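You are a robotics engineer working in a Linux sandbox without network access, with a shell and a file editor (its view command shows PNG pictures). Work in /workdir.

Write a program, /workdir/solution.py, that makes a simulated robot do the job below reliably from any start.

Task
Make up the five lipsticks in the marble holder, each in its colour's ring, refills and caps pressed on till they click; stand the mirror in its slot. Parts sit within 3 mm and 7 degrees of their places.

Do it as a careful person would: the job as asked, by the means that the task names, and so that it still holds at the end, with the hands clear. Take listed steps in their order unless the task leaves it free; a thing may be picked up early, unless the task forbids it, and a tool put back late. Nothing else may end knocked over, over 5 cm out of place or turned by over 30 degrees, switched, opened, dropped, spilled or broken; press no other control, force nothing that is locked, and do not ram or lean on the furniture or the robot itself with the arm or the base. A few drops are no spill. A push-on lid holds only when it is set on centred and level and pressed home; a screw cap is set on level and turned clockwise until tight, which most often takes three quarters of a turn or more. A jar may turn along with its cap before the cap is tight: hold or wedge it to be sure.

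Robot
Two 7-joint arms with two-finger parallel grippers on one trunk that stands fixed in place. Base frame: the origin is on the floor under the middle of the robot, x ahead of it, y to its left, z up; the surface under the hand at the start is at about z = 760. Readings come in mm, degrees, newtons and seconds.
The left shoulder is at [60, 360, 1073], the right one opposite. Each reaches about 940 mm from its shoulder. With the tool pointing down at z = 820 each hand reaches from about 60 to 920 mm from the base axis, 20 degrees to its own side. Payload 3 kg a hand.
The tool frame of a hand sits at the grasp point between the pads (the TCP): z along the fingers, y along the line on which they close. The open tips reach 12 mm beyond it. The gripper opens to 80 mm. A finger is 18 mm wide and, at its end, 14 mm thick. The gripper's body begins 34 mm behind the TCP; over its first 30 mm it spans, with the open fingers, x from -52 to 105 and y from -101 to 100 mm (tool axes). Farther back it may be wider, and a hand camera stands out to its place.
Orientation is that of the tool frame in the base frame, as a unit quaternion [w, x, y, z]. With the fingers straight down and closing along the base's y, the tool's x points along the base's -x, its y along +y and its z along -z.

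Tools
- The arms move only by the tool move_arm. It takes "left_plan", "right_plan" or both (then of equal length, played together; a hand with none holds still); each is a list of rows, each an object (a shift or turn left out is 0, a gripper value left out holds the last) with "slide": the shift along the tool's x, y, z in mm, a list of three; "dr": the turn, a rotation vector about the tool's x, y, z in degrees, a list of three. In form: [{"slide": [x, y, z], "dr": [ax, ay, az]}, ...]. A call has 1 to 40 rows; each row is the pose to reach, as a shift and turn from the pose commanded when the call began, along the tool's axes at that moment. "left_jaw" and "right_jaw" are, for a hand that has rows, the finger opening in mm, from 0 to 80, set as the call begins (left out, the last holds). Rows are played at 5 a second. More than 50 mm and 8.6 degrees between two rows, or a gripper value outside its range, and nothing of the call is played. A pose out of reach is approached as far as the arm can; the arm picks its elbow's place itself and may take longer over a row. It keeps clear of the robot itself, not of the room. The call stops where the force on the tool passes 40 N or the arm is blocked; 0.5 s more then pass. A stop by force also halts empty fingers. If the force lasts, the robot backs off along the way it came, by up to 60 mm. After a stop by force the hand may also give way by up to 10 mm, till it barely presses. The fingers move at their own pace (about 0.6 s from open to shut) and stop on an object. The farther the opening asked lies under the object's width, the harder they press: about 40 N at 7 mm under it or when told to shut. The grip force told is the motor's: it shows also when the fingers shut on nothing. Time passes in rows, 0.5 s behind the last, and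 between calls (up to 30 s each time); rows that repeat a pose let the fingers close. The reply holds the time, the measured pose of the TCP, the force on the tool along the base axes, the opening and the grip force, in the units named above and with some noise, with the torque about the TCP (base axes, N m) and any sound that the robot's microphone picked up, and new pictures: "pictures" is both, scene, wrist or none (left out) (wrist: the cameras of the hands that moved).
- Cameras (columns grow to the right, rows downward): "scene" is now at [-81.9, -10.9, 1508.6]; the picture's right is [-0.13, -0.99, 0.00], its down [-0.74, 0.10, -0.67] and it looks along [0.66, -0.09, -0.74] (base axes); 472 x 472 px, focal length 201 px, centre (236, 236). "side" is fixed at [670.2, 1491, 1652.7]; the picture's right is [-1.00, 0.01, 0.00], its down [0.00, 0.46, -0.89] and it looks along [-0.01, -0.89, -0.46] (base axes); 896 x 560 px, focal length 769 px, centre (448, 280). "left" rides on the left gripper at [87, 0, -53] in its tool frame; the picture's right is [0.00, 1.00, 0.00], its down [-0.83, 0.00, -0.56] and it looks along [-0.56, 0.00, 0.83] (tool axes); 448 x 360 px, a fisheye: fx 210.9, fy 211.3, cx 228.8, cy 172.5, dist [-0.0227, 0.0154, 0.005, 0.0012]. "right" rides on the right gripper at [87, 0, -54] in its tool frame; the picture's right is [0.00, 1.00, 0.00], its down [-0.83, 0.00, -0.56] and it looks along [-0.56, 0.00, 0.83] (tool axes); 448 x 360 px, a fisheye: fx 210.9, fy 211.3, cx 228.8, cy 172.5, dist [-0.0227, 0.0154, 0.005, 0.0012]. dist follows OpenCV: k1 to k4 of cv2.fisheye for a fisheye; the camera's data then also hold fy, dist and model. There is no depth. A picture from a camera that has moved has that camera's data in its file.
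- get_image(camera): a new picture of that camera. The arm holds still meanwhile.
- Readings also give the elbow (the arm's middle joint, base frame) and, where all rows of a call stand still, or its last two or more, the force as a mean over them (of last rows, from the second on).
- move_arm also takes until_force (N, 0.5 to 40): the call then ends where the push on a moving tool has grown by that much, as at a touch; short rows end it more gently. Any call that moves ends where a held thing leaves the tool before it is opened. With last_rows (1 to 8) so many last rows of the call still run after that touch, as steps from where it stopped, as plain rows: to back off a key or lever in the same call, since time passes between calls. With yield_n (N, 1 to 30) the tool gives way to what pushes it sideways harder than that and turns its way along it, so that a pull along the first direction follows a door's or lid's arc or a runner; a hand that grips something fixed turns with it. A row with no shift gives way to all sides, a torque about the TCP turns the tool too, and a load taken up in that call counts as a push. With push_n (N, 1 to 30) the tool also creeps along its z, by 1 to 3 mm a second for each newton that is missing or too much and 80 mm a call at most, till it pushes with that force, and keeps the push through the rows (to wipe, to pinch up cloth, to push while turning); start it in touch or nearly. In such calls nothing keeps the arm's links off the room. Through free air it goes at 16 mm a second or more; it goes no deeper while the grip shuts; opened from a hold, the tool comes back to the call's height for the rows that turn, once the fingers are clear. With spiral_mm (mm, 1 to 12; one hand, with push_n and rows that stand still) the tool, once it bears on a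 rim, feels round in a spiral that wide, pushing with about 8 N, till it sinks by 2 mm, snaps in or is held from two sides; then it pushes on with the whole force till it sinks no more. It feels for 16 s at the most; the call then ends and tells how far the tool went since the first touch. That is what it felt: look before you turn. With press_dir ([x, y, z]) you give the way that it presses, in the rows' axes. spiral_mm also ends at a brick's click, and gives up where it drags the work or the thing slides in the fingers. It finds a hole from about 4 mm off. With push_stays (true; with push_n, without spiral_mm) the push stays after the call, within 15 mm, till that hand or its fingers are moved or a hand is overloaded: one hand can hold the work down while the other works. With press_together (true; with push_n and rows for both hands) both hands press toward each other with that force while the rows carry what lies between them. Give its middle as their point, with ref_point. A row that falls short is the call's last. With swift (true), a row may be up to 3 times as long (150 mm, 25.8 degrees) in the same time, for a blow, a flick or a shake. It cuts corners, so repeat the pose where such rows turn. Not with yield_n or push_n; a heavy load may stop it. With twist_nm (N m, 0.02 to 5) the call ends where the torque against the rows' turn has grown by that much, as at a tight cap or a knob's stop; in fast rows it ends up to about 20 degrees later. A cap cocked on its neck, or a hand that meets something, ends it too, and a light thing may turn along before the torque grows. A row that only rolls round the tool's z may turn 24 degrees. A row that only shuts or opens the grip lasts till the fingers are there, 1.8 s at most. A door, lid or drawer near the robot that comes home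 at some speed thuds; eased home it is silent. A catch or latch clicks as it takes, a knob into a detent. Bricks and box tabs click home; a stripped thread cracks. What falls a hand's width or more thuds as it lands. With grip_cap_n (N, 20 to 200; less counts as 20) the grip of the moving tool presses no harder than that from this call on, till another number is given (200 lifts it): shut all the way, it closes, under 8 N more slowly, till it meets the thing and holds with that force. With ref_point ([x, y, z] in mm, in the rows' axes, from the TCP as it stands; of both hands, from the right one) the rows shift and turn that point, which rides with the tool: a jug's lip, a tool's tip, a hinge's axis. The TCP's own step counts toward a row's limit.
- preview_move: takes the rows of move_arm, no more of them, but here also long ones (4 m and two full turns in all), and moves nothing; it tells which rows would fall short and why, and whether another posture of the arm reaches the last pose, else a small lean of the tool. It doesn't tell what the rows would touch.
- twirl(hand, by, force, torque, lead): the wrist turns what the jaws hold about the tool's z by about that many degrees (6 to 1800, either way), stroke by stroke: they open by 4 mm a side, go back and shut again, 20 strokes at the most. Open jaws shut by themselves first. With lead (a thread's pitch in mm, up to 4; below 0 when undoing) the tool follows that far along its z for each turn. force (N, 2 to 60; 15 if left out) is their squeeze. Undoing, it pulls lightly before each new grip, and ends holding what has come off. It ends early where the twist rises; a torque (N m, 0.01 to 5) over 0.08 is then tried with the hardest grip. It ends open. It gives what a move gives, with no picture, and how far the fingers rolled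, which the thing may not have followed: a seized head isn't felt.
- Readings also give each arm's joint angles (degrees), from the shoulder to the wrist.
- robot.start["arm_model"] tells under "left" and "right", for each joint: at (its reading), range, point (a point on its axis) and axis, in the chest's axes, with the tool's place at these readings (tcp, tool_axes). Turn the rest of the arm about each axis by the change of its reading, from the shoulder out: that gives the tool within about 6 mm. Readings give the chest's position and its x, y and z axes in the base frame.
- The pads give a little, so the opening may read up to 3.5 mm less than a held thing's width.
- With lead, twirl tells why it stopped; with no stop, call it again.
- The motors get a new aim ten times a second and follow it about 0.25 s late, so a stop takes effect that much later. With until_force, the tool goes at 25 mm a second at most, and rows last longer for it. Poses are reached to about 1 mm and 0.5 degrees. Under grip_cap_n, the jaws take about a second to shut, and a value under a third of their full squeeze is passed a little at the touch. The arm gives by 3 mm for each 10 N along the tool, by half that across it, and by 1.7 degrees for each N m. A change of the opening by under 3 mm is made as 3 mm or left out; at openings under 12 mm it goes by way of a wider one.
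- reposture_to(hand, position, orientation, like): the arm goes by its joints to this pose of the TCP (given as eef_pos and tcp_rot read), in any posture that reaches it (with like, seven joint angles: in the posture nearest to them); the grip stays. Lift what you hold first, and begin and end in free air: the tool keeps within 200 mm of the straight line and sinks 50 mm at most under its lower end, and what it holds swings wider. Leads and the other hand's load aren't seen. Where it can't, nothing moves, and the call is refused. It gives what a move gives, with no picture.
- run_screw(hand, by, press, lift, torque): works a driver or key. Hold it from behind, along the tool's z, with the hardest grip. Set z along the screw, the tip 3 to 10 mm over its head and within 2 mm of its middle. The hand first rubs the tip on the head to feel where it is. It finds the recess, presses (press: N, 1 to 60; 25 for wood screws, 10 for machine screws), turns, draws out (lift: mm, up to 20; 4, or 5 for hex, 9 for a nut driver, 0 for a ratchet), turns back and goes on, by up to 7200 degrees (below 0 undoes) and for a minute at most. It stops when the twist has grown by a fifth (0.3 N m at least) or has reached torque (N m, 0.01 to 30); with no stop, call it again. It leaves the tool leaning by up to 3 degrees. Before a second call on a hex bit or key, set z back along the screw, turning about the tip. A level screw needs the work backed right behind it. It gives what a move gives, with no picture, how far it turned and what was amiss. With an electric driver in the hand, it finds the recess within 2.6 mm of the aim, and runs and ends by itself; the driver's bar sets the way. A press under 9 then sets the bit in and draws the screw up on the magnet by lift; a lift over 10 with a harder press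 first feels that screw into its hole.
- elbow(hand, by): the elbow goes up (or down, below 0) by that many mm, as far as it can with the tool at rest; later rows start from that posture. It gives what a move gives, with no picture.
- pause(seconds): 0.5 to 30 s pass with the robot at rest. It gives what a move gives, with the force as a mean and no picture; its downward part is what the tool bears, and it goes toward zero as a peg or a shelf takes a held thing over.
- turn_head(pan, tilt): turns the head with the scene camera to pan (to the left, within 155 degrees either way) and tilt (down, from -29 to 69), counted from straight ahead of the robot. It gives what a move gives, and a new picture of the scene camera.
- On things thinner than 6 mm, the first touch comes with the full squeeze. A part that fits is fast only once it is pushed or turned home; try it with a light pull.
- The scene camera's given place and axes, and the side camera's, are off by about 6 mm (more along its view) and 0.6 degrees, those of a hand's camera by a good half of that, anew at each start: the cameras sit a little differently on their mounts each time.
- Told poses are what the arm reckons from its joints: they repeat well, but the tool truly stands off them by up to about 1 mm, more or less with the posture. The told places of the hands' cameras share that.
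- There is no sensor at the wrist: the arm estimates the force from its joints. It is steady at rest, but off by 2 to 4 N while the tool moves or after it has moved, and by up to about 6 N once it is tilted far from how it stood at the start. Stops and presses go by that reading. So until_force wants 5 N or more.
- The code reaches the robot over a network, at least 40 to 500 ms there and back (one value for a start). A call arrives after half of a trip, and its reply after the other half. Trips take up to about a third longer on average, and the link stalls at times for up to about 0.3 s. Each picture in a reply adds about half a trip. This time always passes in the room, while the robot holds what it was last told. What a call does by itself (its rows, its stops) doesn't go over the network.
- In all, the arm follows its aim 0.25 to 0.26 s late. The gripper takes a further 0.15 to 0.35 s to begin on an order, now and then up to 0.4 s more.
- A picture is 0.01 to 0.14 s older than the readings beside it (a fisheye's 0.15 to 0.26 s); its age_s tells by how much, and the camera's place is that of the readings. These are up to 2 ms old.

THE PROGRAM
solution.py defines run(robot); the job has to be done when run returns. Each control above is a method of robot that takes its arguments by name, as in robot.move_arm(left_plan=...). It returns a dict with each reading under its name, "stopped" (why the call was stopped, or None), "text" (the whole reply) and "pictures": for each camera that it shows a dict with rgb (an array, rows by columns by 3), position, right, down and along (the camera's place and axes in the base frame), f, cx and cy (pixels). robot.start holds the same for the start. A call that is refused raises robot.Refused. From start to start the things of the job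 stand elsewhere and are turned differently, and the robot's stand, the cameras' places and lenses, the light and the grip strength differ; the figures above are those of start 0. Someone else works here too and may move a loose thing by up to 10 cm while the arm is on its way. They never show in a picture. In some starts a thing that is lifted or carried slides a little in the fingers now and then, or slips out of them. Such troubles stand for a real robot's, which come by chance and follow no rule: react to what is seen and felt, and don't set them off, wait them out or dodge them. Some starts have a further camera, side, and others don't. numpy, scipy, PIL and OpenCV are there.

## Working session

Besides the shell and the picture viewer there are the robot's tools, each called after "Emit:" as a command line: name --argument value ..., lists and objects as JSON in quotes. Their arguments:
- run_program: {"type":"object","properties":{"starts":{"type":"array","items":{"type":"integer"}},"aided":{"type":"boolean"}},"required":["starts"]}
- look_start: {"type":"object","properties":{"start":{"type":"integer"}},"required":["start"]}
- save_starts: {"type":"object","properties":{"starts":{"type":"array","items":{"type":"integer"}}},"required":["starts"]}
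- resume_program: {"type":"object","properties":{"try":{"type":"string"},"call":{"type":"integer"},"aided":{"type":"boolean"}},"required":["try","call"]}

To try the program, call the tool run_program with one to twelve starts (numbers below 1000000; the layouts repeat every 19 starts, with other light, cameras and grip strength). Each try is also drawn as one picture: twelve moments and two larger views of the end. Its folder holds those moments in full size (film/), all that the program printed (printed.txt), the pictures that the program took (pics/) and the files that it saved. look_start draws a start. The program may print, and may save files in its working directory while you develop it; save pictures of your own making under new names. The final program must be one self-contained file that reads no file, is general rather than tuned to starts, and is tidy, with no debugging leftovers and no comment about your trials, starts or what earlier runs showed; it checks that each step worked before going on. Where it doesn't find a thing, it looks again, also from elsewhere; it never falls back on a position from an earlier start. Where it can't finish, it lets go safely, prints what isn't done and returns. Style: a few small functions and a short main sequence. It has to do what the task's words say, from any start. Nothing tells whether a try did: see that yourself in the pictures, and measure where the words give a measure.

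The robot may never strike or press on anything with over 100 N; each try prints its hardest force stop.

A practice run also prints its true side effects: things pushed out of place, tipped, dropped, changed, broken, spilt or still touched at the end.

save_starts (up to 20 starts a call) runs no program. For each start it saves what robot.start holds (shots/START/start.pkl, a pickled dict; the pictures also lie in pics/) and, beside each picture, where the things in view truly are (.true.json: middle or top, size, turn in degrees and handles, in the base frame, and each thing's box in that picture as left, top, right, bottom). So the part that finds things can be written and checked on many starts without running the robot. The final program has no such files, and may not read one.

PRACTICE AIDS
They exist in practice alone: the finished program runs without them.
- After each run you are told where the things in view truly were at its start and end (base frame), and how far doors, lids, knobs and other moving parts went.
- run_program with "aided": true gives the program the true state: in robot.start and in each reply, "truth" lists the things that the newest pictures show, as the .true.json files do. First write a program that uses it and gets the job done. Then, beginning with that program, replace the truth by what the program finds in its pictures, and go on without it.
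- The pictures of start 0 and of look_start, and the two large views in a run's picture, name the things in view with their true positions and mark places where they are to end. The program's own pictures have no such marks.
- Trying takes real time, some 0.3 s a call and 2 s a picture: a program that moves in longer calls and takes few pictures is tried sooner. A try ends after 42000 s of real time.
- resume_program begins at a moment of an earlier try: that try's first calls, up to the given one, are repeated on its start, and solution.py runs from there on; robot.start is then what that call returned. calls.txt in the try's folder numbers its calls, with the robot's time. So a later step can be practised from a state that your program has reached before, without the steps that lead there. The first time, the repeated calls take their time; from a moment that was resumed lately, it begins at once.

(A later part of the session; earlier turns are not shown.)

Emit:
run_program --starts '[70,39,40,41,46,50,52]'

```text
start 70: the program ran to its end; ended at 2073 s after 793 calls; force stops 0; side effects: none; picture: runs/023_start70/film.png
truly, at the start (base frame, mm): lipstick holder middle [449.0, 65.0, 773.0], turned -11.0 degrees; red lipstick case middle [451.0, 313.0, 785.0], turned -46.0 degrees; pink lipstick case middle [388.0, -248.0, 785.0], turned 114.0 degrees; orange lipstick case middle [408.0, 249.0, 785.0], turned 150.0 degrees; purple lipstick case middle [442.0, -242.0, 785.0], turned 155.0 degrees; brown lipstick case middle [447.0, 360.0, 785.0], turned 78.0 degrees; two-sided mirror middle [504.0, -303.0, 807.0], turned -95.0 degrees; red lipstick refill middle [480.0, -412.0, 773.0], turned -115.0 degrees; pink lipstick refill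 middle [352.0, 316.0, 768.0], turned 168.0 degrees; orange lipstick refill middle [574.0, -323.0, 768.0], turned 32.0 degrees; purple lipstick refill middle [568.0, 416.0, 768.0], turned -67.0 degrees; brown lipstick refill middle [361.0, 236.0, 768.0], turned 97.0 degrees; red lipstick cap middle [518.0, 370.0, 792.0], turned -90.0 degrees; pink lipstick cap middle [437.0, -371.0, 776.0], turned -105.0 degrees; orange lipstick cap middle [472.0, 269.0, 776.0], turned -10.0 degrees; purple lipstick cap middle [502.0, -210.0, 776.0], turned -145.0 degrees
truly, at the end (base frame, mm): lipstick holder middle [449.0, 65.0, 773.0], turned -11.0 degrees; red lipstick case middle [361.0, 72.0, 788.0], turned 36.0 degrees; pink lipstick case middle [404.0, 64.0, 788.0], turned -87.0 degrees; orange lipstick case middle [447.0, 55.0, 788.0], turned 144.0 degrees; purple lipstick case middle [490.0, 47.0, 788.0], turned -24.0 degrees; brown lipstick case middle [533.0, 39.0, 788.0], turned 115.0 degrees; two-sided mirror middle [456.0, 95.0, 810.0], turned -11.0 degrees; red lipstick refill middle [361.0, 72.0, 822.0], turned 120.0 degrees; pink lipstick refill middle [404.0, 64.0, 822.0], turned 23.0 degrees; orange lipstick refill middle [447.0, 55.0, 822.0], turned -111.0 degrees; purple lipstick refill middle [490.0, 47.0, 822.0], turned -90.0 degrees; brown lipstick refill middle [533.0, 39.0, 822.0], turned -135.0 degrees; red lipstick cap middle [361.0, 72.0, 825.0], turned -49.0 degrees; pink lipstick cap middle [404.0, 64.0, 825.0], turned 80.0 degrees; orange lipstick cap middle [447.0, 55.0, 825.0], turned -100.0 degrees; purple lipstick cap middle [490.0, 47.0, 825.0], turned -130.0 degrees
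Trouble: the fingers missed the red case.
The five lipsticks are made up and the mirror stands in its slot.

start 39: the program ran to its end; ended at 2342 s after 971 calls; force stops 0; side effects: none; picture: runs/023_start39/film.png
truly, at the start (base frame, mm): lipstick holder middle [531.0, 23.0, 773.0], turned -91.0 degrees; red lipstick case middle [479.0, 478.0, 780.0], turned -147.0 degrees; pink lipstick case middle [492.0, -275.0, 785.0], turned -90.0 degrees; orange lipstick case middle [562.0, 322.0, 785.0], turned -132.0 degrees; purple lipstick case middle [615.0, -273.0, 780.0], turned 121.0 degrees; brown lipstick case middle [514.0, 427.0, 785.0], turned -82.0 degrees; two-sided mirror middle [547.0, -275.0, 807.0], turned -90.0 degrees; red lipstick refill middle [559.0, -169.0, 773.0], turned 159.0 degrees; pink lipstick refill middle [408.0, 236.0, 768.0], turned -174.0 degrees; orange lipstick refill middle [525.0, -382.0, 773.0], turned 84.0 degrees; purple lipstick refill middle [405.0, 469.0, 768.0], turned -124.0 degrees; brown lipstick refill middle [525.0, 196.0, 768.0], turned -90.0 degrees; red lipstick cap middle [459.0, 382.0, 776.0], turned 105.0 degrees; pink lipstick cap middle [425.0, -369.0, 776.0], turned 83.0 degrees; orange lipstick cap middle [584.0, 398.0, 776.0], turned 87.0 degrees; purple lipstick cap middle [444.0, -275.0, 776.0], turned -26.0 degrees
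truly, at the end (base frame, mm): lipstick holder middle [531.0, 23.0, 773.0], turned -91.0 degrees; red lipstick case middle [523.0, 111.0, 788.0], turned 132.0 degrees; pink lipstick case middle [521.0, 67.0, 788.0], turned -176.0 degrees; orange lipstick case middle [521.0, 22.0, 788.0], turned 145.0 degrees; purple lipstick case middle [520.0, -21.0, 788.0], turned -139.0 degrees; brown lipstick case middle [519.0, -65.0, 788.0], turned -162.0 degrees; two-sided mirror middle [561.0, 19.0, 820.0], turned -91.0 degrees; red lipstick refill middle [523.0, 111.0, 822.0], turned 173.0 degrees; pink lipstick refill middle [521.0, 67.0, 822.0], turned 162.0 degrees; orange lipstick refill middle [521.0, 22.0, 822.0], turned -13.0 degrees; purple lipstick refill middle [520.0, -21.0, 822.0], turned 165.0 degrees; brown lipstick refill middle [519.0, -65.0, 822.0], turned -79.0 degrees; red lipstick cap middle [523.0, 111.0, 825.0], turned -169.0 degrees; pink lipstick cap middle [521.0, 67.0, 825.0], turned -180.0 degrees; orange lipstick cap middle [521.0, 22.0, 825.0], turned 173.0 degrees; purple lipstick cap middle [520.0, -21.0, 825.0], turned -170.0 degrees
Trouble: there is no room for the fingers at the orange refill.
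Trouble: it doesn't go in.
The five lipsticks are made up and the mirror stands in its slot.

start 40: the program ran to its end; ended at 1834 s after 810 calls; force stops 0; side effects: none; picture: runs/023_start40/film.png
truly, at the start (base frame, mm): lipstick holder middle [507.0, 46.0, 773.0], turned 164.0 degrees; red lipstick case middle [473.0, 158.0, 780.0], turned -27.0 degrees; pink lipstick case middle [410.0, -280.0, 780.0], turned -167.0 degrees; orange lipstick case middle [464.0, 351.0, 785.0], turned -172.0 degrees; purple lipstick case middle [501.0, -318.0, 785.0], turned 138.0 degrees; brown lipstick case middle [475.0, 302.0, 785.0], turned 40.0 degrees; two-sided mirror middle [568.0, -330.0, 807.0], turned -90.0 degrees; red lipstick refill middle [630.0, -208.0, 768.0], turned -35.0 degrees; pink lipstick refill middle [408.0, 402.0, 768.0], turned -114.0 degrees; orange lipstick refill middle [513.0, -364.0, 773.0], turned 95.0 degrees; purple lipstick refill middle [565.0, 378.0, 773.0], turned 130.0 degrees; brown lipstick refill middle [553.0, 159.0, 768.0], turned -10.0 degrees; red lipstick cap middle [515.0, 363.0, 776.0], turned -119.0 degrees; pink lipstick cap middle [465.0, -437.0, 776.0], turned -6.0 degrees; orange lipstick cap middle [401.0, 244.0, 771.0], turned 75.0 degrees; purple lipstick cap middle [448.0, -328.0, 776.0], turned -109.0 degrees
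truly, at the end (base frame, mm): lipstick holder middle [507.0, 46.0, 773.0], turned 164.0 degrees; red lipstick case middle [594.0, 32.0, 788.0], turned 86.0 degrees; pink lipstick case middle [552.0, 44.0, 788.0], turned -58.0 degrees; orange lipstick case middle [510.0, 56.0, 788.0], turned 180.0 degrees; purple lipstick case middle [468.0, 68.0, 788.0], turned -57.0 degrees; brown lipstick case middle [426.0, 80.0, 788.0], turned 35.0 degrees; two-sided mirror middle [499.0, 16.0, 810.0], turned -16.0 degrees; red lipstick refill middle [594.0, 32.0, 822.0], turned -140.0 degrees; pink lipstick refill middle [552.0, 44.0, 822.0], turned -113.0 degrees; orange lipstick refill middle [510.0, 56.0, 822.0], turned -95.0 degrees; purple lipstick refill middle [468.0, 68.0, 822.0], turned -115.0 degrees; brown lipstick refill middle [426.0, 80.0, 822.0], turned -90.0 degrees; red lipstick cap middle [594.0, 32.0, 825.0], turned -105.0 degrees; pink lipstick cap middle [552.0, 44.0, 825.0], turned -91.0 degrees; orange lipstick cap middle [510.0, 56.0, 825.0], turned -108.0 degrees; purple lipstick cap middle [468.0, 68.0, 825.0], turned -106.0 degrees
Trouble: it doesn't go in.
The five lipsticks are made up and the mirror stands in its slot.

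start 41: the program ran to its end; ended at 2014 s after 773 calls; force stops 0; side effects: none; picture: runs/023_start41/film.png
truly, at the start (base frame, mm): lipstick holder middle [482.0, -136.0, 773.0], turned 111.0 degrees; red lipstick case middle [574.0, 216.0, 785.0], turned -14.0 degrees; pink lipstick case middle [409.0, -527.0, 780.0], turned 139.0 degrees; orange lipstick case middle [515.0, 211.0, 785.0], turned -77.0 degrees; purple lipstick case middle [556.0, -540.0, 785.0], turned -90.0 degrees; brown lipstick case middle [495.0, 82.0, 785.0], turned 38.0 degrees; two-sided mirror middle [568.0, -430.0, 807.0], turned -90.0 degrees; red lipstick refill middle [541.0, -294.0, 768.0], turned -88.0 degrees; pink lipstick refill middle [582.0, 373.0, 768.0], turned 150.0 degrees; orange lipstick refill middle [456.0, -381.0, 773.0], turned 58.0 degrees; purple lipstick refill middle [409.0, 52.0, 768.0], turned 176.0 degrees; brown lipstick refill middle [408.0, 150.0, 768.0], turned -100.0 degrees; red lipstick cap middle [453.0, 241.0, 776.0], turned 137.0 degrees; pink lipstick cap middle [540.0, -382.0, 776.0], turned -92.0 degrees; orange lipstick cap middle [419.0, 328.0, 771.0], turned 16.0 degrees; purple lipstick cap middle [467.0, -425.0, 776.0], turned -52.0 degrees
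truly, at the end (base frame, mm): lipstick holder middle [482.0, -136.0, 773.0], turned 111.0 degrees; red lipstick case middle [523.0, -215.0, 788.0], turned -79.0 degrees; pink lipstick case middle [507.0, -174.0, 788.0], turned -103.0 degrees; orange lipstick case middle [491.0, -133.0, 788.0], turned -138.0 degrees; purple lipstick case middle [475.0, -91.0, 788.0], turned 2.0 degrees; brown lipstick case middle [460.0, -51.0, 788.0], turned 99.0 degrees; two-sided mirror middle [453.0, -147.0, 810.0], turned -69.0 degrees; red lipstick refill middle [523.0, -215.0, 822.0], turned -151.0 degrees; pink lipstick refill middle [507.0, -174.0, 822.0], turned -151.0 degrees; orange lipstick refill middle [491.0, -133.0, 822.0], turned -137.0 degrees; purple lipstick refill middle [475.0, -91.0, 822.0], turned -144.0 degrees; brown lipstick refill middle [460.0, -51.0, 822.0], turned -153.0 degrees; red lipstick cap middle [523.0, -215.0, 825.0], turned -160.0 degrees; pink lipstick cap middle [507.0, -174.0, 825.0], turned -160.0 degrees; orange lipstick cap middle [491.0, -133.0, 825.0], turned -176.0 degrees; purple lipstick cap middle [475.0, -91.0, 825.0], turned -150.0 degrees
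Trouble: the left hand fell short.
Trouble: the left hand fell short.
Trouble: the left hand fell short.
Trouble: the left hand fell short.
The five lipsticks are made up and the mirror stands in its slot.

start 46: the program ran to its end; ended at 1939 s after 742 calls; force stops 0; side effects: none; picture: runs/023_start46/film.png
truly, at the start (base frame, mm): lipstick holder middle [485.0, -89.0, 773.0], turned 98.0 degrees; red lipstick case middle [493.0, 326.0, 780.0], turned -133.0 degrees; pink lipstick case middle [546.0, -529.0, 785.0], turned 29.0 degrees; orange lipstick case middle [389.0, 146.0, 785.0], turned -35.0 degrees; purple lipstick case middle [486.0, -406.0, 785.0], turned 89.0 degrees; brown lipstick case middle [389.0, 228.0, 785.0], turned 172.0 degrees; two-sided mirror middle [529.0, -423.0, 807.0], turned -91.0 degrees; red lipstick refill middle [489.0, -443.0, 773.0], turned -22.0 degrees; pink lipstick refill middle [414.0, 276.0, 773.0], turned -35.0 degrees; orange lipstick refill middle [357.0, -524.0, 768.0], turned 83.0 degrees; purple lipstick refill middle [517.0, 82.0, 788.0], turned -47.0 degrees; brown lipstick refill middle [448.0, 131.0, 773.0], turned 31.0 degrees; red lipstick cap middle [436.0, 76.0, 776.0], turned -97.0 degrees; pink lipstick cap middle [459.0, -523.0, 776.0], turned 171.0 degrees; orange lipstick cap middle [486.0, 139.0, 776.0], turned 57.0 degrees; purple lipstick cap middle [458.0, -325.0, 776.0], turned -154.0 degrees
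truly, at the end (base frame, mm): lipstick holder middle [486.0, -89.0, 773.0], turned 98.0 degrees; red lipstick case middle [509.0, -175.0, 788.0], turned 155.0 degrees; pink lipstick case middle [502.0, -130.0, 788.0], turned 114.0 degrees; orange lipstick case middle [496.0, -88.0, 788.0], turned 12.0 degrees; purple lipstick case middle [490.0, -43.0, 788.0], turned 29.0 degrees; brown lipstick case middle [483.0, 1.0, 788.0], turned -138.0 degrees; two-sided mirror middle [455.0, -93.0, 810.0], turned -82.0 degrees; red lipstick refill middle [509.0, -175.0, 822.0], turned -178.0 degrees; pink lipstick refill middle [502.0, -130.0, 822.0], turned -169.0 degrees; orange lipstick refill middle [496.0, -88.0, 822.0], turned -178.0 degrees; purple lipstick refill middle [490.0, -43.0, 822.0], turned -6.0 degrees; brown lipstick refill middle [483.0, 1.0, 822.0], turned -119.0 degrees; red lipstick cap middle [509.0, -175.0, 825.0], turned 122.0 degrees; pink lipstick cap middle [502.0, -130.0, 825.0], turned -135.0 degrees; orange lipstick cap middle [496.0, -88.0, 825.0], turned -174.0 degrees; purple lipstick cap middle [490.0, -43.0, 825.0], turned -176.0 degrees
Trouble: the fingers met something.
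The five lipsticks are made up and the mirror stands in its slot.

start 50: the program ran to its end; ended at 2058 s after 792 calls; force stops 0; side effects: nail tips was pushed out of place; picture: runs/023_start50/film.png
truly, at the start (base frame, mm): lipstick holder middle [518.0, -34.0, 773.0], turned -58.0 degrees; red lipstick case middle [563.0, 428.0, 780.0], turned 135.0 degrees; pink lipstick case middle [560.0, -262.0, 785.0], turned 94.0 degrees; orange lipstick case middle [550.0, 334.0, 785.0], turned 87.0 degrees; purple lipstick case middle [581.0, -326.0, 785.0], turned -143.0 degrees; brown lipstick case middle [594.0, 254.0, 785.0], turned -10.0 degrees; two-sided mirror middle [624.0, -316.0, 807.0], turned -85.0 degrees; red lipstick refill middle [589.0, -219.0, 773.0], turned -77.0 degrees; pink lipstick refill middle [670.0, 342.0, 768.0], turned -19.0 degrees; orange lipstick refill middle [500.0, -367.0, 773.0], turned -2.0 degrees; purple lipstick refill middle [458.0, 411.0, 768.0], turned -156.0 degrees; brown lipstick refill middle [606.0, 182.0, 773.0], turned 158.0 degrees; red lipstick cap middle [503.0, 335.0, 776.0], turned -136.0 degrees; pink lipstick cap middle [518.0, -305.0, 776.0], turned -5.0 degrees; orange lipstick cap middle [674.0, 184.0, 771.0], turned 70.0 degrees; purple lipstick cap middle [652.0, -403.0, 776.0], turned -85.0 degrees
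truly, at the end (base frame, mm): lipstick holder middle [518.0, -34.0, 773.0], turned -58.0 degrees; red lipstick case middle [464.0, 35.0, 788.0], turned 86.0 degrees; pink lipstick case middle [487.0, -1.0, 788.0], turned -92.0 degrees; orange lipstick case middle [509.0, -39.0, 788.0], turned 41.0 degrees; purple lipstick case middle [532.0, -76.0, 788.0], turned 153.0 degrees; brown lipstick case middle [556.0, -114.0, 788.0], turned -52.0 degrees; two-sided mirror middle [544.0, -18.0, 810.0], turned -58.0 degrees; red lipstick refill middle [464.0, 35.0, 822.0], turned -139.0 degrees; pink lipstick refill middle [487.0, -1.0, 822.0], turned -138.0 degrees; orange lipstick refill middle [509.0, -39.0, 822.0], turned -139.0 degrees; purple lipstick refill middle [532.0, -76.0, 822.0], turned -139.0 degrees; brown lipstick refill middle [556.0, -114.0, 822.0], turned -141.0 degrees; red lipstick cap middle [464.0, 35.0, 825.0], turned -154.0 degrees; pink lipstick cap middle [487.0, -1.0, 825.0], turned -151.0 degrees; orange lipstick cap middle [509.0, -39.0, 825.0], turned -146.0 degrees; purple lipstick cap middle [532.0, -76.0, 825.0], turned 170.0 degrees
Trouble: the fingers met something.
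Trouble: the purple cap isn't where it was.
The five lipsticks are made up and the mirror stands in its slot.

start 52: the program ran to its end; ended at 2092 s after 858 calls; force stops 0; side effects: brush washer was pushed out of place; picture: runs/023_start52/film.png
truly, at the start (base frame, mm): lipstick holder middle [481.0, 63.0, 773.0], turned 83.0 degrees; red lipstick case middle [412.0, 478.0, 780.0], turned -109.0 degrees; pink lipstick case middle [577.0, -380.0, 785.0], turned -72.0 degrees; orange lipstick case middle [483.0, 381.0, 785.0], turned 49.0 degrees; purple lipstick case middle [564.0, -141.0, 780.0], turned -173.0 degrees; brown lipstick case middle [570.0, 257.0, 785.0], turned 140.0 degrees; two-sided mirror middle [568.0, -280.0, 807.0], turned -90.0 degrees; red lipstick refill middle [536.0, -372.0, 773.0], turned -9.0 degrees; pink lipstick refill middle [550.0, 463.0, 788.0], turned -15.0 degrees; orange lipstick refill middle [450.0, -217.0, 773.0], turned 42.0 degrees; purple lipstick refill middle [571.0, 387.0, 773.0], turned 171.0 degrees; brown lipstick refill middle [543.0, 352.0, 773.0], turned 26.0 degrees; red lipstick cap middle [480.0, 324.0, 776.0], turned 45.0 degrees; pink lipstick cap middle [498.0, -241.0, 776.0], turned 60.0 degrees; orange lipstick cap middle [592.0, 302.0, 776.0], turned -82.0 degrees; purple lipstick cap middle [517.0, -319.0, 776.0], turned -10.0 degrees
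truly, at the end (base frame, mm): lipstick holder middle [481.0, 63.0, 773.0], turned 83.0 degrees; red lipstick case middle [480.0, -25.0, 788.0], turned 164.0 degrees; pink lipstick case middle [486.0, 18.0, 788.0], turned 77.0 degrees; orange lipstick case middle [490.0, 62.0, 788.0], turned -21.0 degrees; purple lipstick case middle [643.0, -163.0, 780.0], turned -176.0 degrees; brown lipstick case middle [500.0, 150.0, 788.0], turned 141.0 degrees; two-sided mirror middle [450.0, 66.0, 810.0], turned -96.0 degrees; red lipstick refill middle [480.0, -25.0, 822.0], turned 163.0 degrees; pink lipstick refill middle [486.0, 18.0, 822.0], turned -102.0 degrees; orange lipstick refill middle [490.0, 62.0, 822.0], turned -175.0 degrees; purple lipstick refill middle [571.0, 385.0, 773.0], turned -101.0 degrees; brown lipstick refill middle [500.0, 150.0, 822.0], turned 162.0 degrees; red lipstick cap middle [480.0, -25.0, 825.0], turned 175.0 degrees; pink lipstick cap middle [486.0, 18.0, 825.0], turned -5.0 degrees; orange lipstick cap middle [490.0, 62.0, 825.0], turned 175.0 degrees; purple lipstick cap middle [517.0, -319.0, 776.0], turned -101.0 degrees
Trouble: the fingers missed the purple case.
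Trouble: the fingers met something.
Trouble: the right hand fell short.
Trouble: the fingers met something.
Trouble: the right hand fell short.
Trouble: the right hand fell short.
Trouble: the fingers met something.
Trouble: the fingers met something.
Trouble: the fingers met something.
Trouble: the right hand fell short.
Not done: the purple case isn't in; the purple refill isn't in; the purple cap isn't in.
```

```bash
cd /workdir && cat lg3.py && python3 lg3.py 023_start39 023_start50 023_start52 | cut -c1-260
```

```text
import sys,re
# one short line per try: notable things only
for name in sys.argv[1:]:
    out=[]; taps=[]; cur=''; n=0; first=0
    def flush():
        global n,first
        if taps:
            n+=1; first+=len(taps)==1
            if len(taps)>1: out.append(f'{cur} {len(taps)} taps '+' '.join(taps[:3])+' .. '+taps[-1]+' '+held)
        taps.clear()
    held=''
    for l in open(f'runs/{name}/log.txt'):
        l=re.sub(r'\s+',' ',l.strip()).replace('[ ','[').replace(' ]',']')
        if l.startswith('=='):
            flush(); w=l.split()+['']*5; cur=f'{w[1]} {w[2]} {w[3]} {w[4][:1]} {w[5]}'
            if w[3] in('pushed',) or w[5] and float(w[5])<-4.5: out.append(cur)
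        elif l.startswith('in giver'):
            v=[float(x) for x in l[10:l.index(']')].split()]
            if max(map(abs,v))>4 or float(l.split()[-1])<.4: out.append(cur+' '+l)
        elif l.startswith('held'):
            held=l[l.index('slid'):l.index('free')] if 'free' in l else l[l.index('slid'):]
            v=[float(x) for x in held[6:held.index(']')].split()]
            if abs(v[2])>5 or abs(v[1])>1.5 or float(held.split()[-1])<.45: out.append(cur+' '+held)
        elif l.startswith('tap'): taps.append(l[4:l.index(']')+1])
        elif l.startswith('seated') and 'case' not in l and 'False' in l: out.append(cur+' NO CLICK')
        elif l.startswith('TROUBLE'): flush(); out.append(cur+' !'+l[8:70])
        elif l.startswith('lean') or l.startswith('hang'): out.append(l)
    flush(); print('---',name,f'{first}/{n} first tap'); print('\n'.join(o[:210] for o in out[:14]))
--- 023_start39 14/18 first tap
red case in l -0.71 5 taps [-0.01 0.27 14.95] [-1.01 0.37 15.74] [0.49 -0.33 14.95] .. [-0.15 0.07 -0.46] slid [0. -0.01 0.25] 0.83 
pink case in r -0.95 3 taps [0.55 0.07 15.58] [-0.65 -0.03 16.89] [0.29 0.17 0.88] .. [0.29 0.17 0.88] slid [0. -0.16 -0.79] 0.79 
pink refill pushed l -0.93
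brown refill pushed l -1.59
orange refill pushed r -12.54
orange refill pushed r -12.54 !there is no room for the fingers at the orange refill
orange refill pushed r -4.24
pink cap moved r -4.93
orange refill pushed r -4.9
pink cap passed r -0.3 in giver [3.71 1.61 -9.2] [0. -0. -0.02] 0.53
brown cap passed l -0.28 3 taps [0.06 -0.35 30.36] [-1.54 -0.25 31.55] [0.83 -0.05 3.66] .. [0.83 -0.05 3.66] slid [-0.01 -0.79 -1.42] 0.78 
hang [6.93 -0.34 18.8]
mirror     24 taps [-0.72 0.56 16.8] [-0.84 -0.14 16.4] [1.36 0.1 16.5] .. [-2.34 -0.1 12.5] slid [-0.01 -0.79 -1.42] 0.78 
mirror     !it doesn't go in
--- 023_start50 14/16 first tap
pink case in r -0.93 2 taps [-0.02 0.04 17.46] [-0.97 0.33 2.65] .. [-0.97 0.33 2.65] slid [0. 0.28 0.04] 0.83 
pink refill pushed l -1.65
orange cap passed l -3.5 !the fingers met something
orange cap passed l -0.25 3 taps [-0.27 -1.38 28.43] [-0.94 0.77 29.04] [1.29 -0.21 2.03] .. [1.29 -0.21 2.03] slid [0. 0.51 -0.22] 0.72 
purple cap pushed r -5.03
purple cap passed r -0.41 !the purple cap isn't where it was
hang [6.23 2.57 17.4]
--- 023_start52 12/13 first tap
purple case in r -0.72 !the fingers missed the purple case
purple case in r -0.74 !the fingers met something
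purple case in r -0.94 !the right hand fell short
purple case in r -1.32 !the fingers met something
purple case in r -1.0 !the right hand fell short
purple case in r -1.25 !the right hand fell short
purple case in r -1.31 !the fingers met something
pink case in r -3.75 10 taps [-6.24 -1.05 13.66] [-6.28 -0.05 13.97] [-4.73 0.54 16.36] .. [-0.97 -0.25 -1.8] slid [0.38 -0.07 0.91] 0.94 
purple case moved r -2.71 !the fingers met something
purple case moved r -5.95
purple case moved r -5.95 !the fingers met something
purple case in r -1.25 !the right hand fell short
orange refill passed r -1.51 slid [-0.01 1.58 2.24] 0.89 
pink cap passed r -0.4 in giver [10.3 -0.05 0.34] [-0. 0. 0.03] 0.52
```

```bash
cd /workdir && grep -n "== mirror" runs/023_start39/log.txt; awk '/== mirror/{f=1} f' runs/023_start39/log.txt | cut -c1-250 | head -120
```

```text
1169:== mirror
1341:== mirror
== mirror
snapshot 28
  #810  t2041.5 r 11 [548.4, -269.9, 920.2] F [-0.7, -0.4, 1.7] w 79.9 0.0 q [ 53   7 -42 137   7  38  -5] pic195 {'right_jaw': 80.0}
  #811  t2044.5 r 12 [548.3, -269.7, 919.8] F [0.2, 0.8, 1.9] w 79.9 0.1 q [ 48   6 -38 137   6  38 -84] pic196 {'right_jaw': 80.0}
mirror [ 548.1  -269.99   89.6 ] [-0.15  0.08 -0.79] 0.62
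  #812  t2046.1 r 2 [547.9, -270.1, 909.1] F [-0.3, -0.2, 2.5] w 19.7 0.0 q [ 48   8 -37 138   8  36 -85] {'right_jaw': 20.0}
  #813  t2048.9 r 11 [548.4, -270.5, 858.4] F [0.7, -0.5, 1.5] w 19.7 0.1 q [ 46  16 -34 138  18  30 -92] {'until_force': 7}
  #814  t2051.3 r 9 [548.4, -269.5, 837.6] F [-0.8, 0.8, 2.7] w 19.7 0.1 q [ 44  19 -31 137  22  28 -95] {'until_force': 7}
  #815  t2053.3 r 5 [548.4, -269.6, 837.7] F [-0.6, 0.8, 2.2] w 4.9 28.5 q [ 44  19 -31 137  22  28 -95] {'right_jaw': 0.0}
  #816  t2055.3 r 7 [548.5, -269.3, 862.9] F [-0.6, 1.1, 1.5] w 4.9 28.3 q [ 46  15 -34 138  17  31 -91] 
  #817  t2056.5 r 3 [547.8, -269.0, 949.6] F [-0.3, 0.6, 1.1] w 4.9 27.9 q [ 49   2 -38 137   2  42 -81] 
  #818  t2059.7 r 13 [562.7, 22.3, 950.8] F [-0.7, 0.2, 0.4] w 4.9 28.2 q [ 69  26 -34 107  18  53  17] pic197 
  #819  t2063.0 r 13 [562.0, 22.7, 949.3] F [0.0, 0.5, 0.9] w 4.9 27.9 q [ 57  23 -21 107  10  52 -58] pic198 
holder [531.68  23.76 268.45] [ 0.66  0.39 -0.38] 0.91
  #820  t2065.3 r 8 [568.1, 23.0, 886.2] F [0.3, 0.8, 1.5] w 4.9 27.4 q [ 54  30 -18 108  13  45 -60] 
  #821  t2069.4 r 19 [569.2, 23.1, 858.7] F [-0.1, -0.2, 0.2] w 4.9 28.1 q [ 55  33 -19 107  16  42 -62] {'until_force': 7} stopped in row 18 (right hand): touch's line, as far along as the tool got
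  #822  t2070.7 r 5 [569.1, 22.6, 858.8] F [-0.9, -0.3, 1.0] w 4.9 28.2 q [ 55  33 -19 107  15  42 -62] {'until_force': 7} stopped in row 3 (right hand): touch's line, as far along as the tool got
hang [ 6.93 -0.34 18.8 ]
  #823  t2071.8 r 2 [569.3, 22.6, 865.1] F [0.2, 0.3, 1.1] w 4.9 28.2 q [ 55  32 -19 108  15  43 -62] 
  #824  t2072.8 r 2 [561.6, 22.4, 878.5] F [0.3, 0.9, 0.6] w 4.9 27.8 q [ 56  30 -20 109  14  43 -60] 
  #825  t2073.6 r 1 [562.8, 21.5, 871.2] F [-0.4, 0.7, 0.1] w 4.9 28.2 q [ 55  31 -19 109  14  43 -60] 
  #826  t2074.3 r 1 [561.2, 21.6, 865.4] F [0.4, 0.5, 0.6] w 4.9 27.9 q [ 55  31 -19 109  14  43 -60] 
  #827  t2076.7 r 24 [561.6, 22.6, 857.6] F [0.1, -0.3, 1.2] w 4.9 27.9 q [ 55  32 -18 108  14  42 -60] {'until_force': 7} stopped in row 9 (right hand): touch's line, as far along as the tool got
tap [-0.72  0.56 16.8 ] [ 0.1 -0.3  1.2] 4.9 [1.08 0.   0.  ]
  #828  t2077.7 r 2 [561.2, 22.2, 863.7] F [-0.2, -0.3, 1.5] w 4.9 27.7 q [ 55  31 -19 109  14  42 -60] 
  #829  t2078.5 r 1 [561.2, 22.2, 863.7] F [-0.1, -0.3, 1.3] w 4.9 27.8 q [ 55  31 -19 109  14  42 -60] 
  #830  t2080.7 r 23 [562.3, 22.7, 857.2] F [0.2, 0.3, 2.1] w 4.9 28.2 q [ 55  32 -18 108  14  42 -60] {'until_force': 7} stopped in row 8 (right hand): touch's line, as far along as the tool got
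tap [-0.84 -0.14 16.4 ] [0.2 0.3 2.1] 4.9 [1.08 0.   0.  ]
  #831  t2081.7 r 2 [561.6, 22.0, 863.3] F [0.4, 0.1, 0.3] w 4.9 27.9 q [ 55  31 -18 109  14  42 -60] 
  #832  t2082.5 r 1 [561.7, 20.4, 863.0] F [0.3, 0.9, 0.5] w 4.9 27.7 q [ 54  31 -18 109  14  42 -60] 
  #833  t2084.7 r 23 [562.0, 20.5, 857.3] F [-0.9, -0.1, 2.5] w 4.9 27.6 q [ 54  32 -18 109  14  42 -60] {'until_force': 7} stopped in row 8 (right hand): touch's line, as far along as the tool got
tap [ 1.36  0.1  16.5 ] [-0.9 -0.1  2.5] 4.9 [1.08 0.   0.  ]
  #834  t2085.7 r 2 [561.5, 20.5, 863.0] F [0.1, -0.9, 1.1] w 4.9 28.2 q [ 54  31 -18 109  14  42 -60] 
  #835  t2086.5 r 1 [563.2, 22.2, 863.0] F [0.1, -0.6, 0.4] w 4.9 28.0 q [ 54  32 -18 108  14  42 -60] 
  #836  t2088.6 r 23 [562.9, 22.0, 857.0] F [0.2, 1.3, 1.3] w 4.9 27.2 q [ 54  32 -18 108  14  42 -60] {'until_force': 7} stopped in row 8 (right hand): touch's line, as far along as the tool got
tap [-0.16 -0.76 16.2 ] [0.2 1.3 1.3] 4.9 [1.08 0.   0.  ]
  #837  t2089.6 r 2 [563.0, 22.1, 863.2] F [0.9, 0.0, 0.4] w 4.9 27.8 q [ 54  32 -18 108  14  42 -60] 
  #838  t2090.4 r 1 [561.3, 21.7, 863.0] F [0.8, 0.1, 0.8] w 4.9 28.0 q [ 54  31 -18 109  14  42 -60] 
  #839  t2092.8 r 23 [561.8, 22.0, 856.2] F [0.3, 0.4, 0.7] w 4.9 27.7 q [ 54  32 -18 108  14  42 -60] {'until_force': 7} stopped in row 9 (right hand): touch's line, as far along as the tool got
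tap [-0.13  0.34 15.4 ] [0.3 0.4 0.7] 4.9 [1.08 0.   0.  ]
  #840  t2093.7 r 2 [561.2, 21.4, 862.3] F [-0.6, 0.3, 0.5] w 4.9 27.7 q [ 54  31 -18 109  14  42 -60] 
  #841  t2094.5 r 1 [563.1, 21.9, 862.3] F [0.2, 0.3, -0.2] w 4.9 28.4 q [ 54  32 -18 108  14  42 -60] 
  #842  t2096.7 r 22 [562.9, 22.2, 856.3] F [0.6, 1.5, 1.6] w 4.9 28.2 q [ 54  32 -18 108  13  42 -60] {'until_force': 7} stopped in row 8 (right hand): touch's line, as far along as the tool got
tap [-0.36 -0.75 15.5 ] [0.6 1.5 1.6] 4.9 [1.08 0.   0.  ]
  #843  t2097.7 r 2 [562.8, 22.3, 862.3] F [-0.4, 0.8, 1.2] w 4.9 28.4 q [ 54  32 -18 108  13  42 -59] 
  #844  t2098.4 r 1 [560.5, 22.5, 862.1] F [-0.6, 0.5, 1.0] w 4.9 28.2 q [ 54  31 -18 109  13  42 -59] 
  #845  t2100.6 r 22 [561.3, 23.0, 856.1] F [0.9, 1.0, 2.4] w 4.9 27.9 q [ 54  32 -17 108  13  42 -59] {'until_force': 7} stopped in row 8 (right hand): touch's line, as far along as the tool got
tap [-1.12  0.87 15.3 ] [0.9 1.  2.4] 4.9 [1.08 0.   0.  ]
  #846  t2101.6 r 2 [560.7, 22.9, 861.7] F [-0.5, 0.0, 0.7] w 4.9 28.1 q [ 54  31 -17 109  13  42 -59] 
  #847  t2102.4 r 1 [562.4, 20.4, 861.8] F [-1.0, 0.5, 0.3] w 4.9 29.0 q [ 54  31 -17 109  13  42 -59] 
  #848  t2104.6 r 22 [562.6, 21.1, 855.7] F [0.0, 0.4, 1.8] w 4.9 27.8 q [ 53  32 -17 108  13  42 -59] {'until_force': 7} stopped in row 8 (right hand): touch's line, as far along as the tool got
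tap [ 0.75 -0.48 14.9 ] [0.  0.4 1.8] 4.9 [1.08 0.   0.  ]
  #849  t2105.6 r 2 [562.4, 21.2, 861.6] F [0.5, 0.7, 0.4] w 4.9 27.8 q [ 53  31 -17 109  13  42 -59] 
  #850  t2106.4 r 1 [560.5, 20.6, 861.3] F [-0.8, 0.5, 0.2] w 4.9 27.7 q [ 53  31 -17 109  13  42 -59] 
  #851  t2108.6 r 21 [561.4, 21.0, 855.6] F [-0.8, 1.2, 1.8] w 4.9 27.6 q [ 53  32 -17 109  12  42 -59] {'until_force': 7} stopped in row 8 (right hand): touch's line, as far along as the tool got
tap [ 0.88  0.71 14.8 ] [-0.8  1.2  1.8] 4.9 [1.08 0.   0.  ]
  #852  t2109.6 r 2 [560.8, 20.0, 861.0] F [-0.3, 0.0, 1.8] w 4.9 28.1 q [ 53  31 -17 109  12  42 -59] 
  #853  t2110.4 r 1 [562.4, 23.4, 861.6] F [-0.2, 1.3, 1.5] w 4.9 28.2 q [ 53  31 -17 109  12  42 -59] 
  #854  t2112.8 r 22 [562.0, 23.9, 855.0] F [0.6, 0.5, 1.9] w 4.9 28.4 q [ 53  32 -16 108  12  42 -59] {'until_force': 7} stopped in row 8 (right hand): touch's line, as far along as the tool got
tap [-2.03  0.19 14.2 ] [0.6 0.5 1.9] 4.9 [1.08 0.   0.  ]
  #855  t2113.8 r 2 [561.9, 23.4, 861.0] F [-0.1, 0.2, 0.5] w 4.9 27.7 q [ 53  31 -16 109  12  42 -59] 
  #856  t2114.6 r 1 [562.1, 19.6, 861.2] F [-0.1, 1.8, 1.1] w 4.9 28.3 q [ 52  31 -16 109  12  42 -60] 
  #857  t2116.8 r 21 [562.2, 19.9, 855.7] F [0.0, 0.3, 0.7] w 4.9 27.7 q [ 52  32 -16 109  12  41 -60] {'until_force': 7} stopped in row 8 (right hand): touch's line, as far along as the tool got
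tap [ 1.96 -0.11 14.9 ] [0.  0.3 0.7] 4.9 [1.08 0.   0.  ]
  #858  t2117.8 r 2 [561.6, 19.1, 861.1] F [-0.9, -0.3, 1.4] w 4.9 28.6 q [ 52  31 -16 109  12  42 -60] 
  #859  t2118.6 r 1 [562.6, 23.2, 861.5] F [-1.0, 0.8, 1.3] w 4.9 28.0 q [ 52  31 -16 109  12  42 -59] 
  #860  t2120.8 r 22 [563.1, 23.1, 855.2] F [-0.5, 1.8, 2.0] w 4.9 28.2 q [ 52  32 -16 108  12  42 -59] {'until_force': 7} stopped in row 8 (right hand): touch's line, as far along as the tool got
tap [-1.26 -0.93 14.4 ] [-0.5  1.8  2. ] 4.9 [1.08 0.   0.  ]
  #861  t2121.8 r 2 [563.0, 23.0, 860.8] F [-0.6, 0.0, 0.3] w 4.9 27.5 q [ 52  32 -16 108  12  42 -59] 
  #862  t2122.6 r 1 [560.3, 23.2, 861.1] F [-0.5, 0.5, 0.4] w 4.9 28.0 q [ 52  31 -16 109  12  42 -59] 
  #863  t2124.8 r 21 [561.5, 23.7, 854.9] F [-0.2, 1.3, 2.1] w 4.9 27.9 q [ 52  32 -16 108  12  42 -59] {'until_force': 7} stopped in row 8 (right hand): touch's line, as far along as the tool got
tap [-1.82  0.69 14.1 ] [-0.2  1.3  2.1] 4.9 [1.08 0.   0.  ]
  #864  t2125.8 r 2 [561.3, 23.5, 860.8] F [0.1, 0.4, 1.1] w 4.9 27.7 q [ 52  31 -16 108  12  42 -59] 
  #865  t2126.6 r 1 [562.4, 19.5, 860.9] F [-0.9, 1.2, 1.1] w 4.9 28.1 q [ 52  31 -16 109  12  42 -59] 
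  #866  t2128.7 r 21 [563.0, 20.3, 855.1] F [-0.2, 1.3, 2.2] w 4.9 28.0 q [ 52  32 -15 109  12  41 -59] {'until_force': 7} stopped in row 8 (right hand): touch's line, as far along as the tool got
tap [ 1.54 -0.9  14.3 ] [-0.2  1.3  2.2] 4.9 [1.08 0.   0.  ]
  #867  t2129.7 r 2 [562.6, 20.0, 860.9] F [0.5, 0.6, 0.5] w 4.9 28.3 q [ 52  31 -15 109  11  42 -59] 
  #868  t2130.5 r 1 [561.4, 19.6, 860.6] F [-0.7, 1.3, 0.6] w 4.9 28.5 q [ 52  31 -15 109  11  42 -59] 
  #869  t2132.7 r 21 [561.3, 20.0, 854.7] F [-1.2, 0.5, 1.8] w 4.9 27.9 q [ 52  32 -15 109  11  41 -58] {'until_force': 7} stopped in row 8 (right hand): touch's line, as far along as the tool got
tap [ 1.88  0.79 13.9 ] [-1.2  0.5  1.8] 4.9 [1.08 0.   0.  ]
  #870  t2133.7 r 2 [561.1, 19.8, 860.1] F [0.6, 0.6, 0.7] w 4.9 27.9 q [ 52  31 -15 109  11  41 -59] 
  #871  t2134.5 r 1 [561.4, 25.0, 860.5] F [-0.6, -1.0, 0.1] w 4.9 27.2 q [ 52  31 -15 109  11  42 -58] 
  #872  t2136.7 r 21 [561.7, 24.6, 854.1] F [0.1, 0.9, 1.2] w 4.9 28.1 q [ 52  32 -15 108  11  41 -58] {'until_force': 7} stopped in row 8 (right hand): touch's line, as far along as the tool got
tap [-2.73  0.51 13.3 ] [0.1 0.9 1.2] 4.9 [1.08 0.   0.  ]
  #873  t2137.7 r 2 [561.7, 24.2, 860.0] F [-0.7, 0.5, 0.3] w 4.9 28.1 q [ 51  32 -15 108  11  42 -58] 
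  #874  t2138.5 r 1 [563.6, 22.2, 860.3] F [-2.3, 1.6, 1.5] w 4.9 27.8 q [ 51  32 -15 108  11  42 -59] 
  #875  t2140.6 r 21 [564.1, 21.6, 854.3] F [-1.0, 0.6, 2.4] w 4.9 27.8 q [ 51  32 -14 108  11  42 -59] {'until_force': 7} stopped in row 7 (right hand): touch's line, as far along as the tool got
tap [ 0.21 -1.97 13.5 ] [-1.   0.6  2.4] 4.9 [1.08 0.   0.  ]
  #876  t2141.6 r 2 [564.4, 21.2, 861.0] F [-2.0, 1.0, 1.3] w 4.9 28.4 q [ 51  31 -14 108  11  42 -58] 
  #877  t2142.4 r 1 [560.5, 21.5, 860.2] F [0.4, 0.9, 1.3] w 4.9 27.8 q [ 51  31 -14 109  11  41 -58] 
  #878  t2144.7 r 21 [561.0, 22.0, 854.4] F [0.4, 0.7, 1.2] w 4.9 27.8 q [ 51  32 -14 109  11  41 -58] {'until_force': 7} stopped in row 8 (right hand): touch's line, as far along as the tool got
tap [-0.11  1.14 13.6 ] [0.4 0.7 1.2] 4.9 [1.08 0.   0.  ]
  #879  t2145.7 r 2 [560.0, 21.8, 860.6] F [-1.0, -0.3, 0.1] w 4.9 27.9 q [ 51  31 -14 109  11  41 -58] 
  #880  t2146.5 r 1 [561.1, 18.7, 860.5] F [-1.9, 1.1, 1.2] w 4.9 27.8 q [ 51  31 -14 110  11  41 -58] 
  #881  t2148.6 r 21 [561.7, 19.3, 854.5] F [-0.2, 0.9, 1.5] w 4.9 28.0 q [ 50  31 -14 109  11  41 -58] {'until_force': 7} stopped in row 8 (right hand): touch's line, as far along as the tool got
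tap [ 2.57  0.37 13.7 ] [-0.2  0.9  1.5] 4.9 [1.08 0.   0.  ]
  #882  t2149.6 r 2 [561.1, 18.6, 860.1] F [-0.1, 0.2, -0.3] w 4.9 28.4 q [ 50  31 -14 110  10  41 -58] 
  #883  t2150.4 r 1 [563.1, 22.6, 860.1] F [-1.4, -0.3, 0.9] w 4.9 28.4 q [ 50  31 -14 108  11  42 -58] 
  #884  t2152.7 r 21 [563.2, 22.4, 854.0] F [-0.7, -0.4, 2.6] w 4.9 28.2 q [ 50  32 -14 108  11  41 -58] {'until_force': 7} stopped in row 8 (right hand): touch's line, as far along as the tool got
tap [-0.57 -1.05 13.2 ] [-0.7 -0.4  2.6] 4.9 [1.08 0.   0.  ]
  #885  t2153.7 r 2 [563.5, 22.4, 860.3] F [-1.4, 0.3, 0.4] w 4.9 27.7 q [ 50  31 -14 108  10  42 -58] 
  #886  t2154.4 r 1 [560.9, 22.7, 859.8] F [0.1, 0.4, -0.1] w 4.9 28.1 q [ 50  31 -14 109  10  41 -58] 
  #887  t2156.6 r 20 [561.5, 23.2, 854.0] F [-0.1, 0.6, 2.0] w 4.9 27.6 q [ 50  32 -14 109  10  41 -57] {'until_force': 7} stopped in row 8 (right hand): touch's line, as far along as the tool got
tap [-1.32  0.67 13.2 ] [-0.1  0.6  2. ] 4.9 [1.08 0.   0.  ]
  #888  t2157.6 r 2 [560.9, 21.9, 859.8] F [1.1, 0.0, 1.0] w 4.9 28.0 q [ 50  31 -14 109  10  41 -57] 
  #889  t2158.3 r 1 [562.8, 20.0, 860.0] F [-0.5, 0.3, 1.1] w 4.9 28.0 q [ 50  31 -14 109  10  42 -58] 
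  #890  t2160.5 r 21 [563.0, 20.7, 854.2] F [-0.6, 0.3, 0.9] w 4.9 27.9 q [ 50  32 -13 109  10  41 -58] {'until_force': 7} stopped in row 8 (right hand): touch's line, as far along as the tool got
tap [ 1.14 -0.89 13.4 ] [-0.6  0.3  0.9] 4.9 [1.08 0.   0.  ]
  #891  t2161.5 r 2 [562.9, 19.8, 860.0] F [-1.4, 0.1, 1.5] w 4.9 27.9 q [ 50  31 -13 109  10  42 -58] 
  #892  t2162.3 r 1 [560.9, 20.0, 859.6] F [-0.5, 0.1, 0.9] w 4.9 28.1 q [ 50  31 -13 109  10  41 -57] 
  #893  t2164.6 r 20 [561.2, 21.1, 853.5] F [0.6, 0.5, 1.5] w 4.9 27.8 q [ 50  32 -13 109   9  41 -57] {'until_force': 7} stopped in row 8 (right hand): touch's line, as far along as the tool got
tap [ 0.79  0.92 12.7 ] [0.6 0.5 1.5] 4.9 [1.08 0.   0.  ]
  #894  t2165.6 r 2 [560.8, 20.1, 859.7] F [0.0, -0.2, 0.5] w 4.9 28.1 q [ 50  31 -13 109  10  41 -58] 
  #895  t2166.3 r 1 [562.2, 23.7, 859.6] F [0.7, 0.5, 0.8] w 4.9 28.0 q [ 50  31 -13 109  10  41 -57] 
  #896  t2168.5 r 20 [562.3, 24.2, 853.3] F [0.0, 1.1, 2.3] w 4.9 27.4 q [ 50  32 -13 108  10  41 -57] {'until_force': 7} stopped in row 8 (right hand): touch's line, as far along as the tool got
tap [-2.34 -0.1  12.5 ] [0.  1.1 2.3] 4.9 [1.08 0.   0.  ]
  #897  t2169.5 r 2 [562.2, 24.2, 859.0] F [-0.5, 1.6, 0.0] w 4.9 28.5 q [ 50  31 -13 108   9  42 -57] 
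  #898  t2170.3 r 1 [562.3, 24.3, 858.9] F [-0.6, 1.7, 0.2] w 4.9 28.2 q [ 50  31 -13 108  10  42 -57] 
  #899  t2172.3 r 7 [561.8, 24.2, 897.6] F [0.2, 0.7, 0.5] w 4.9 28.3 q [ 50  27 -13 108   8  46 -56] 
TROUBLE it doesn't go in
```

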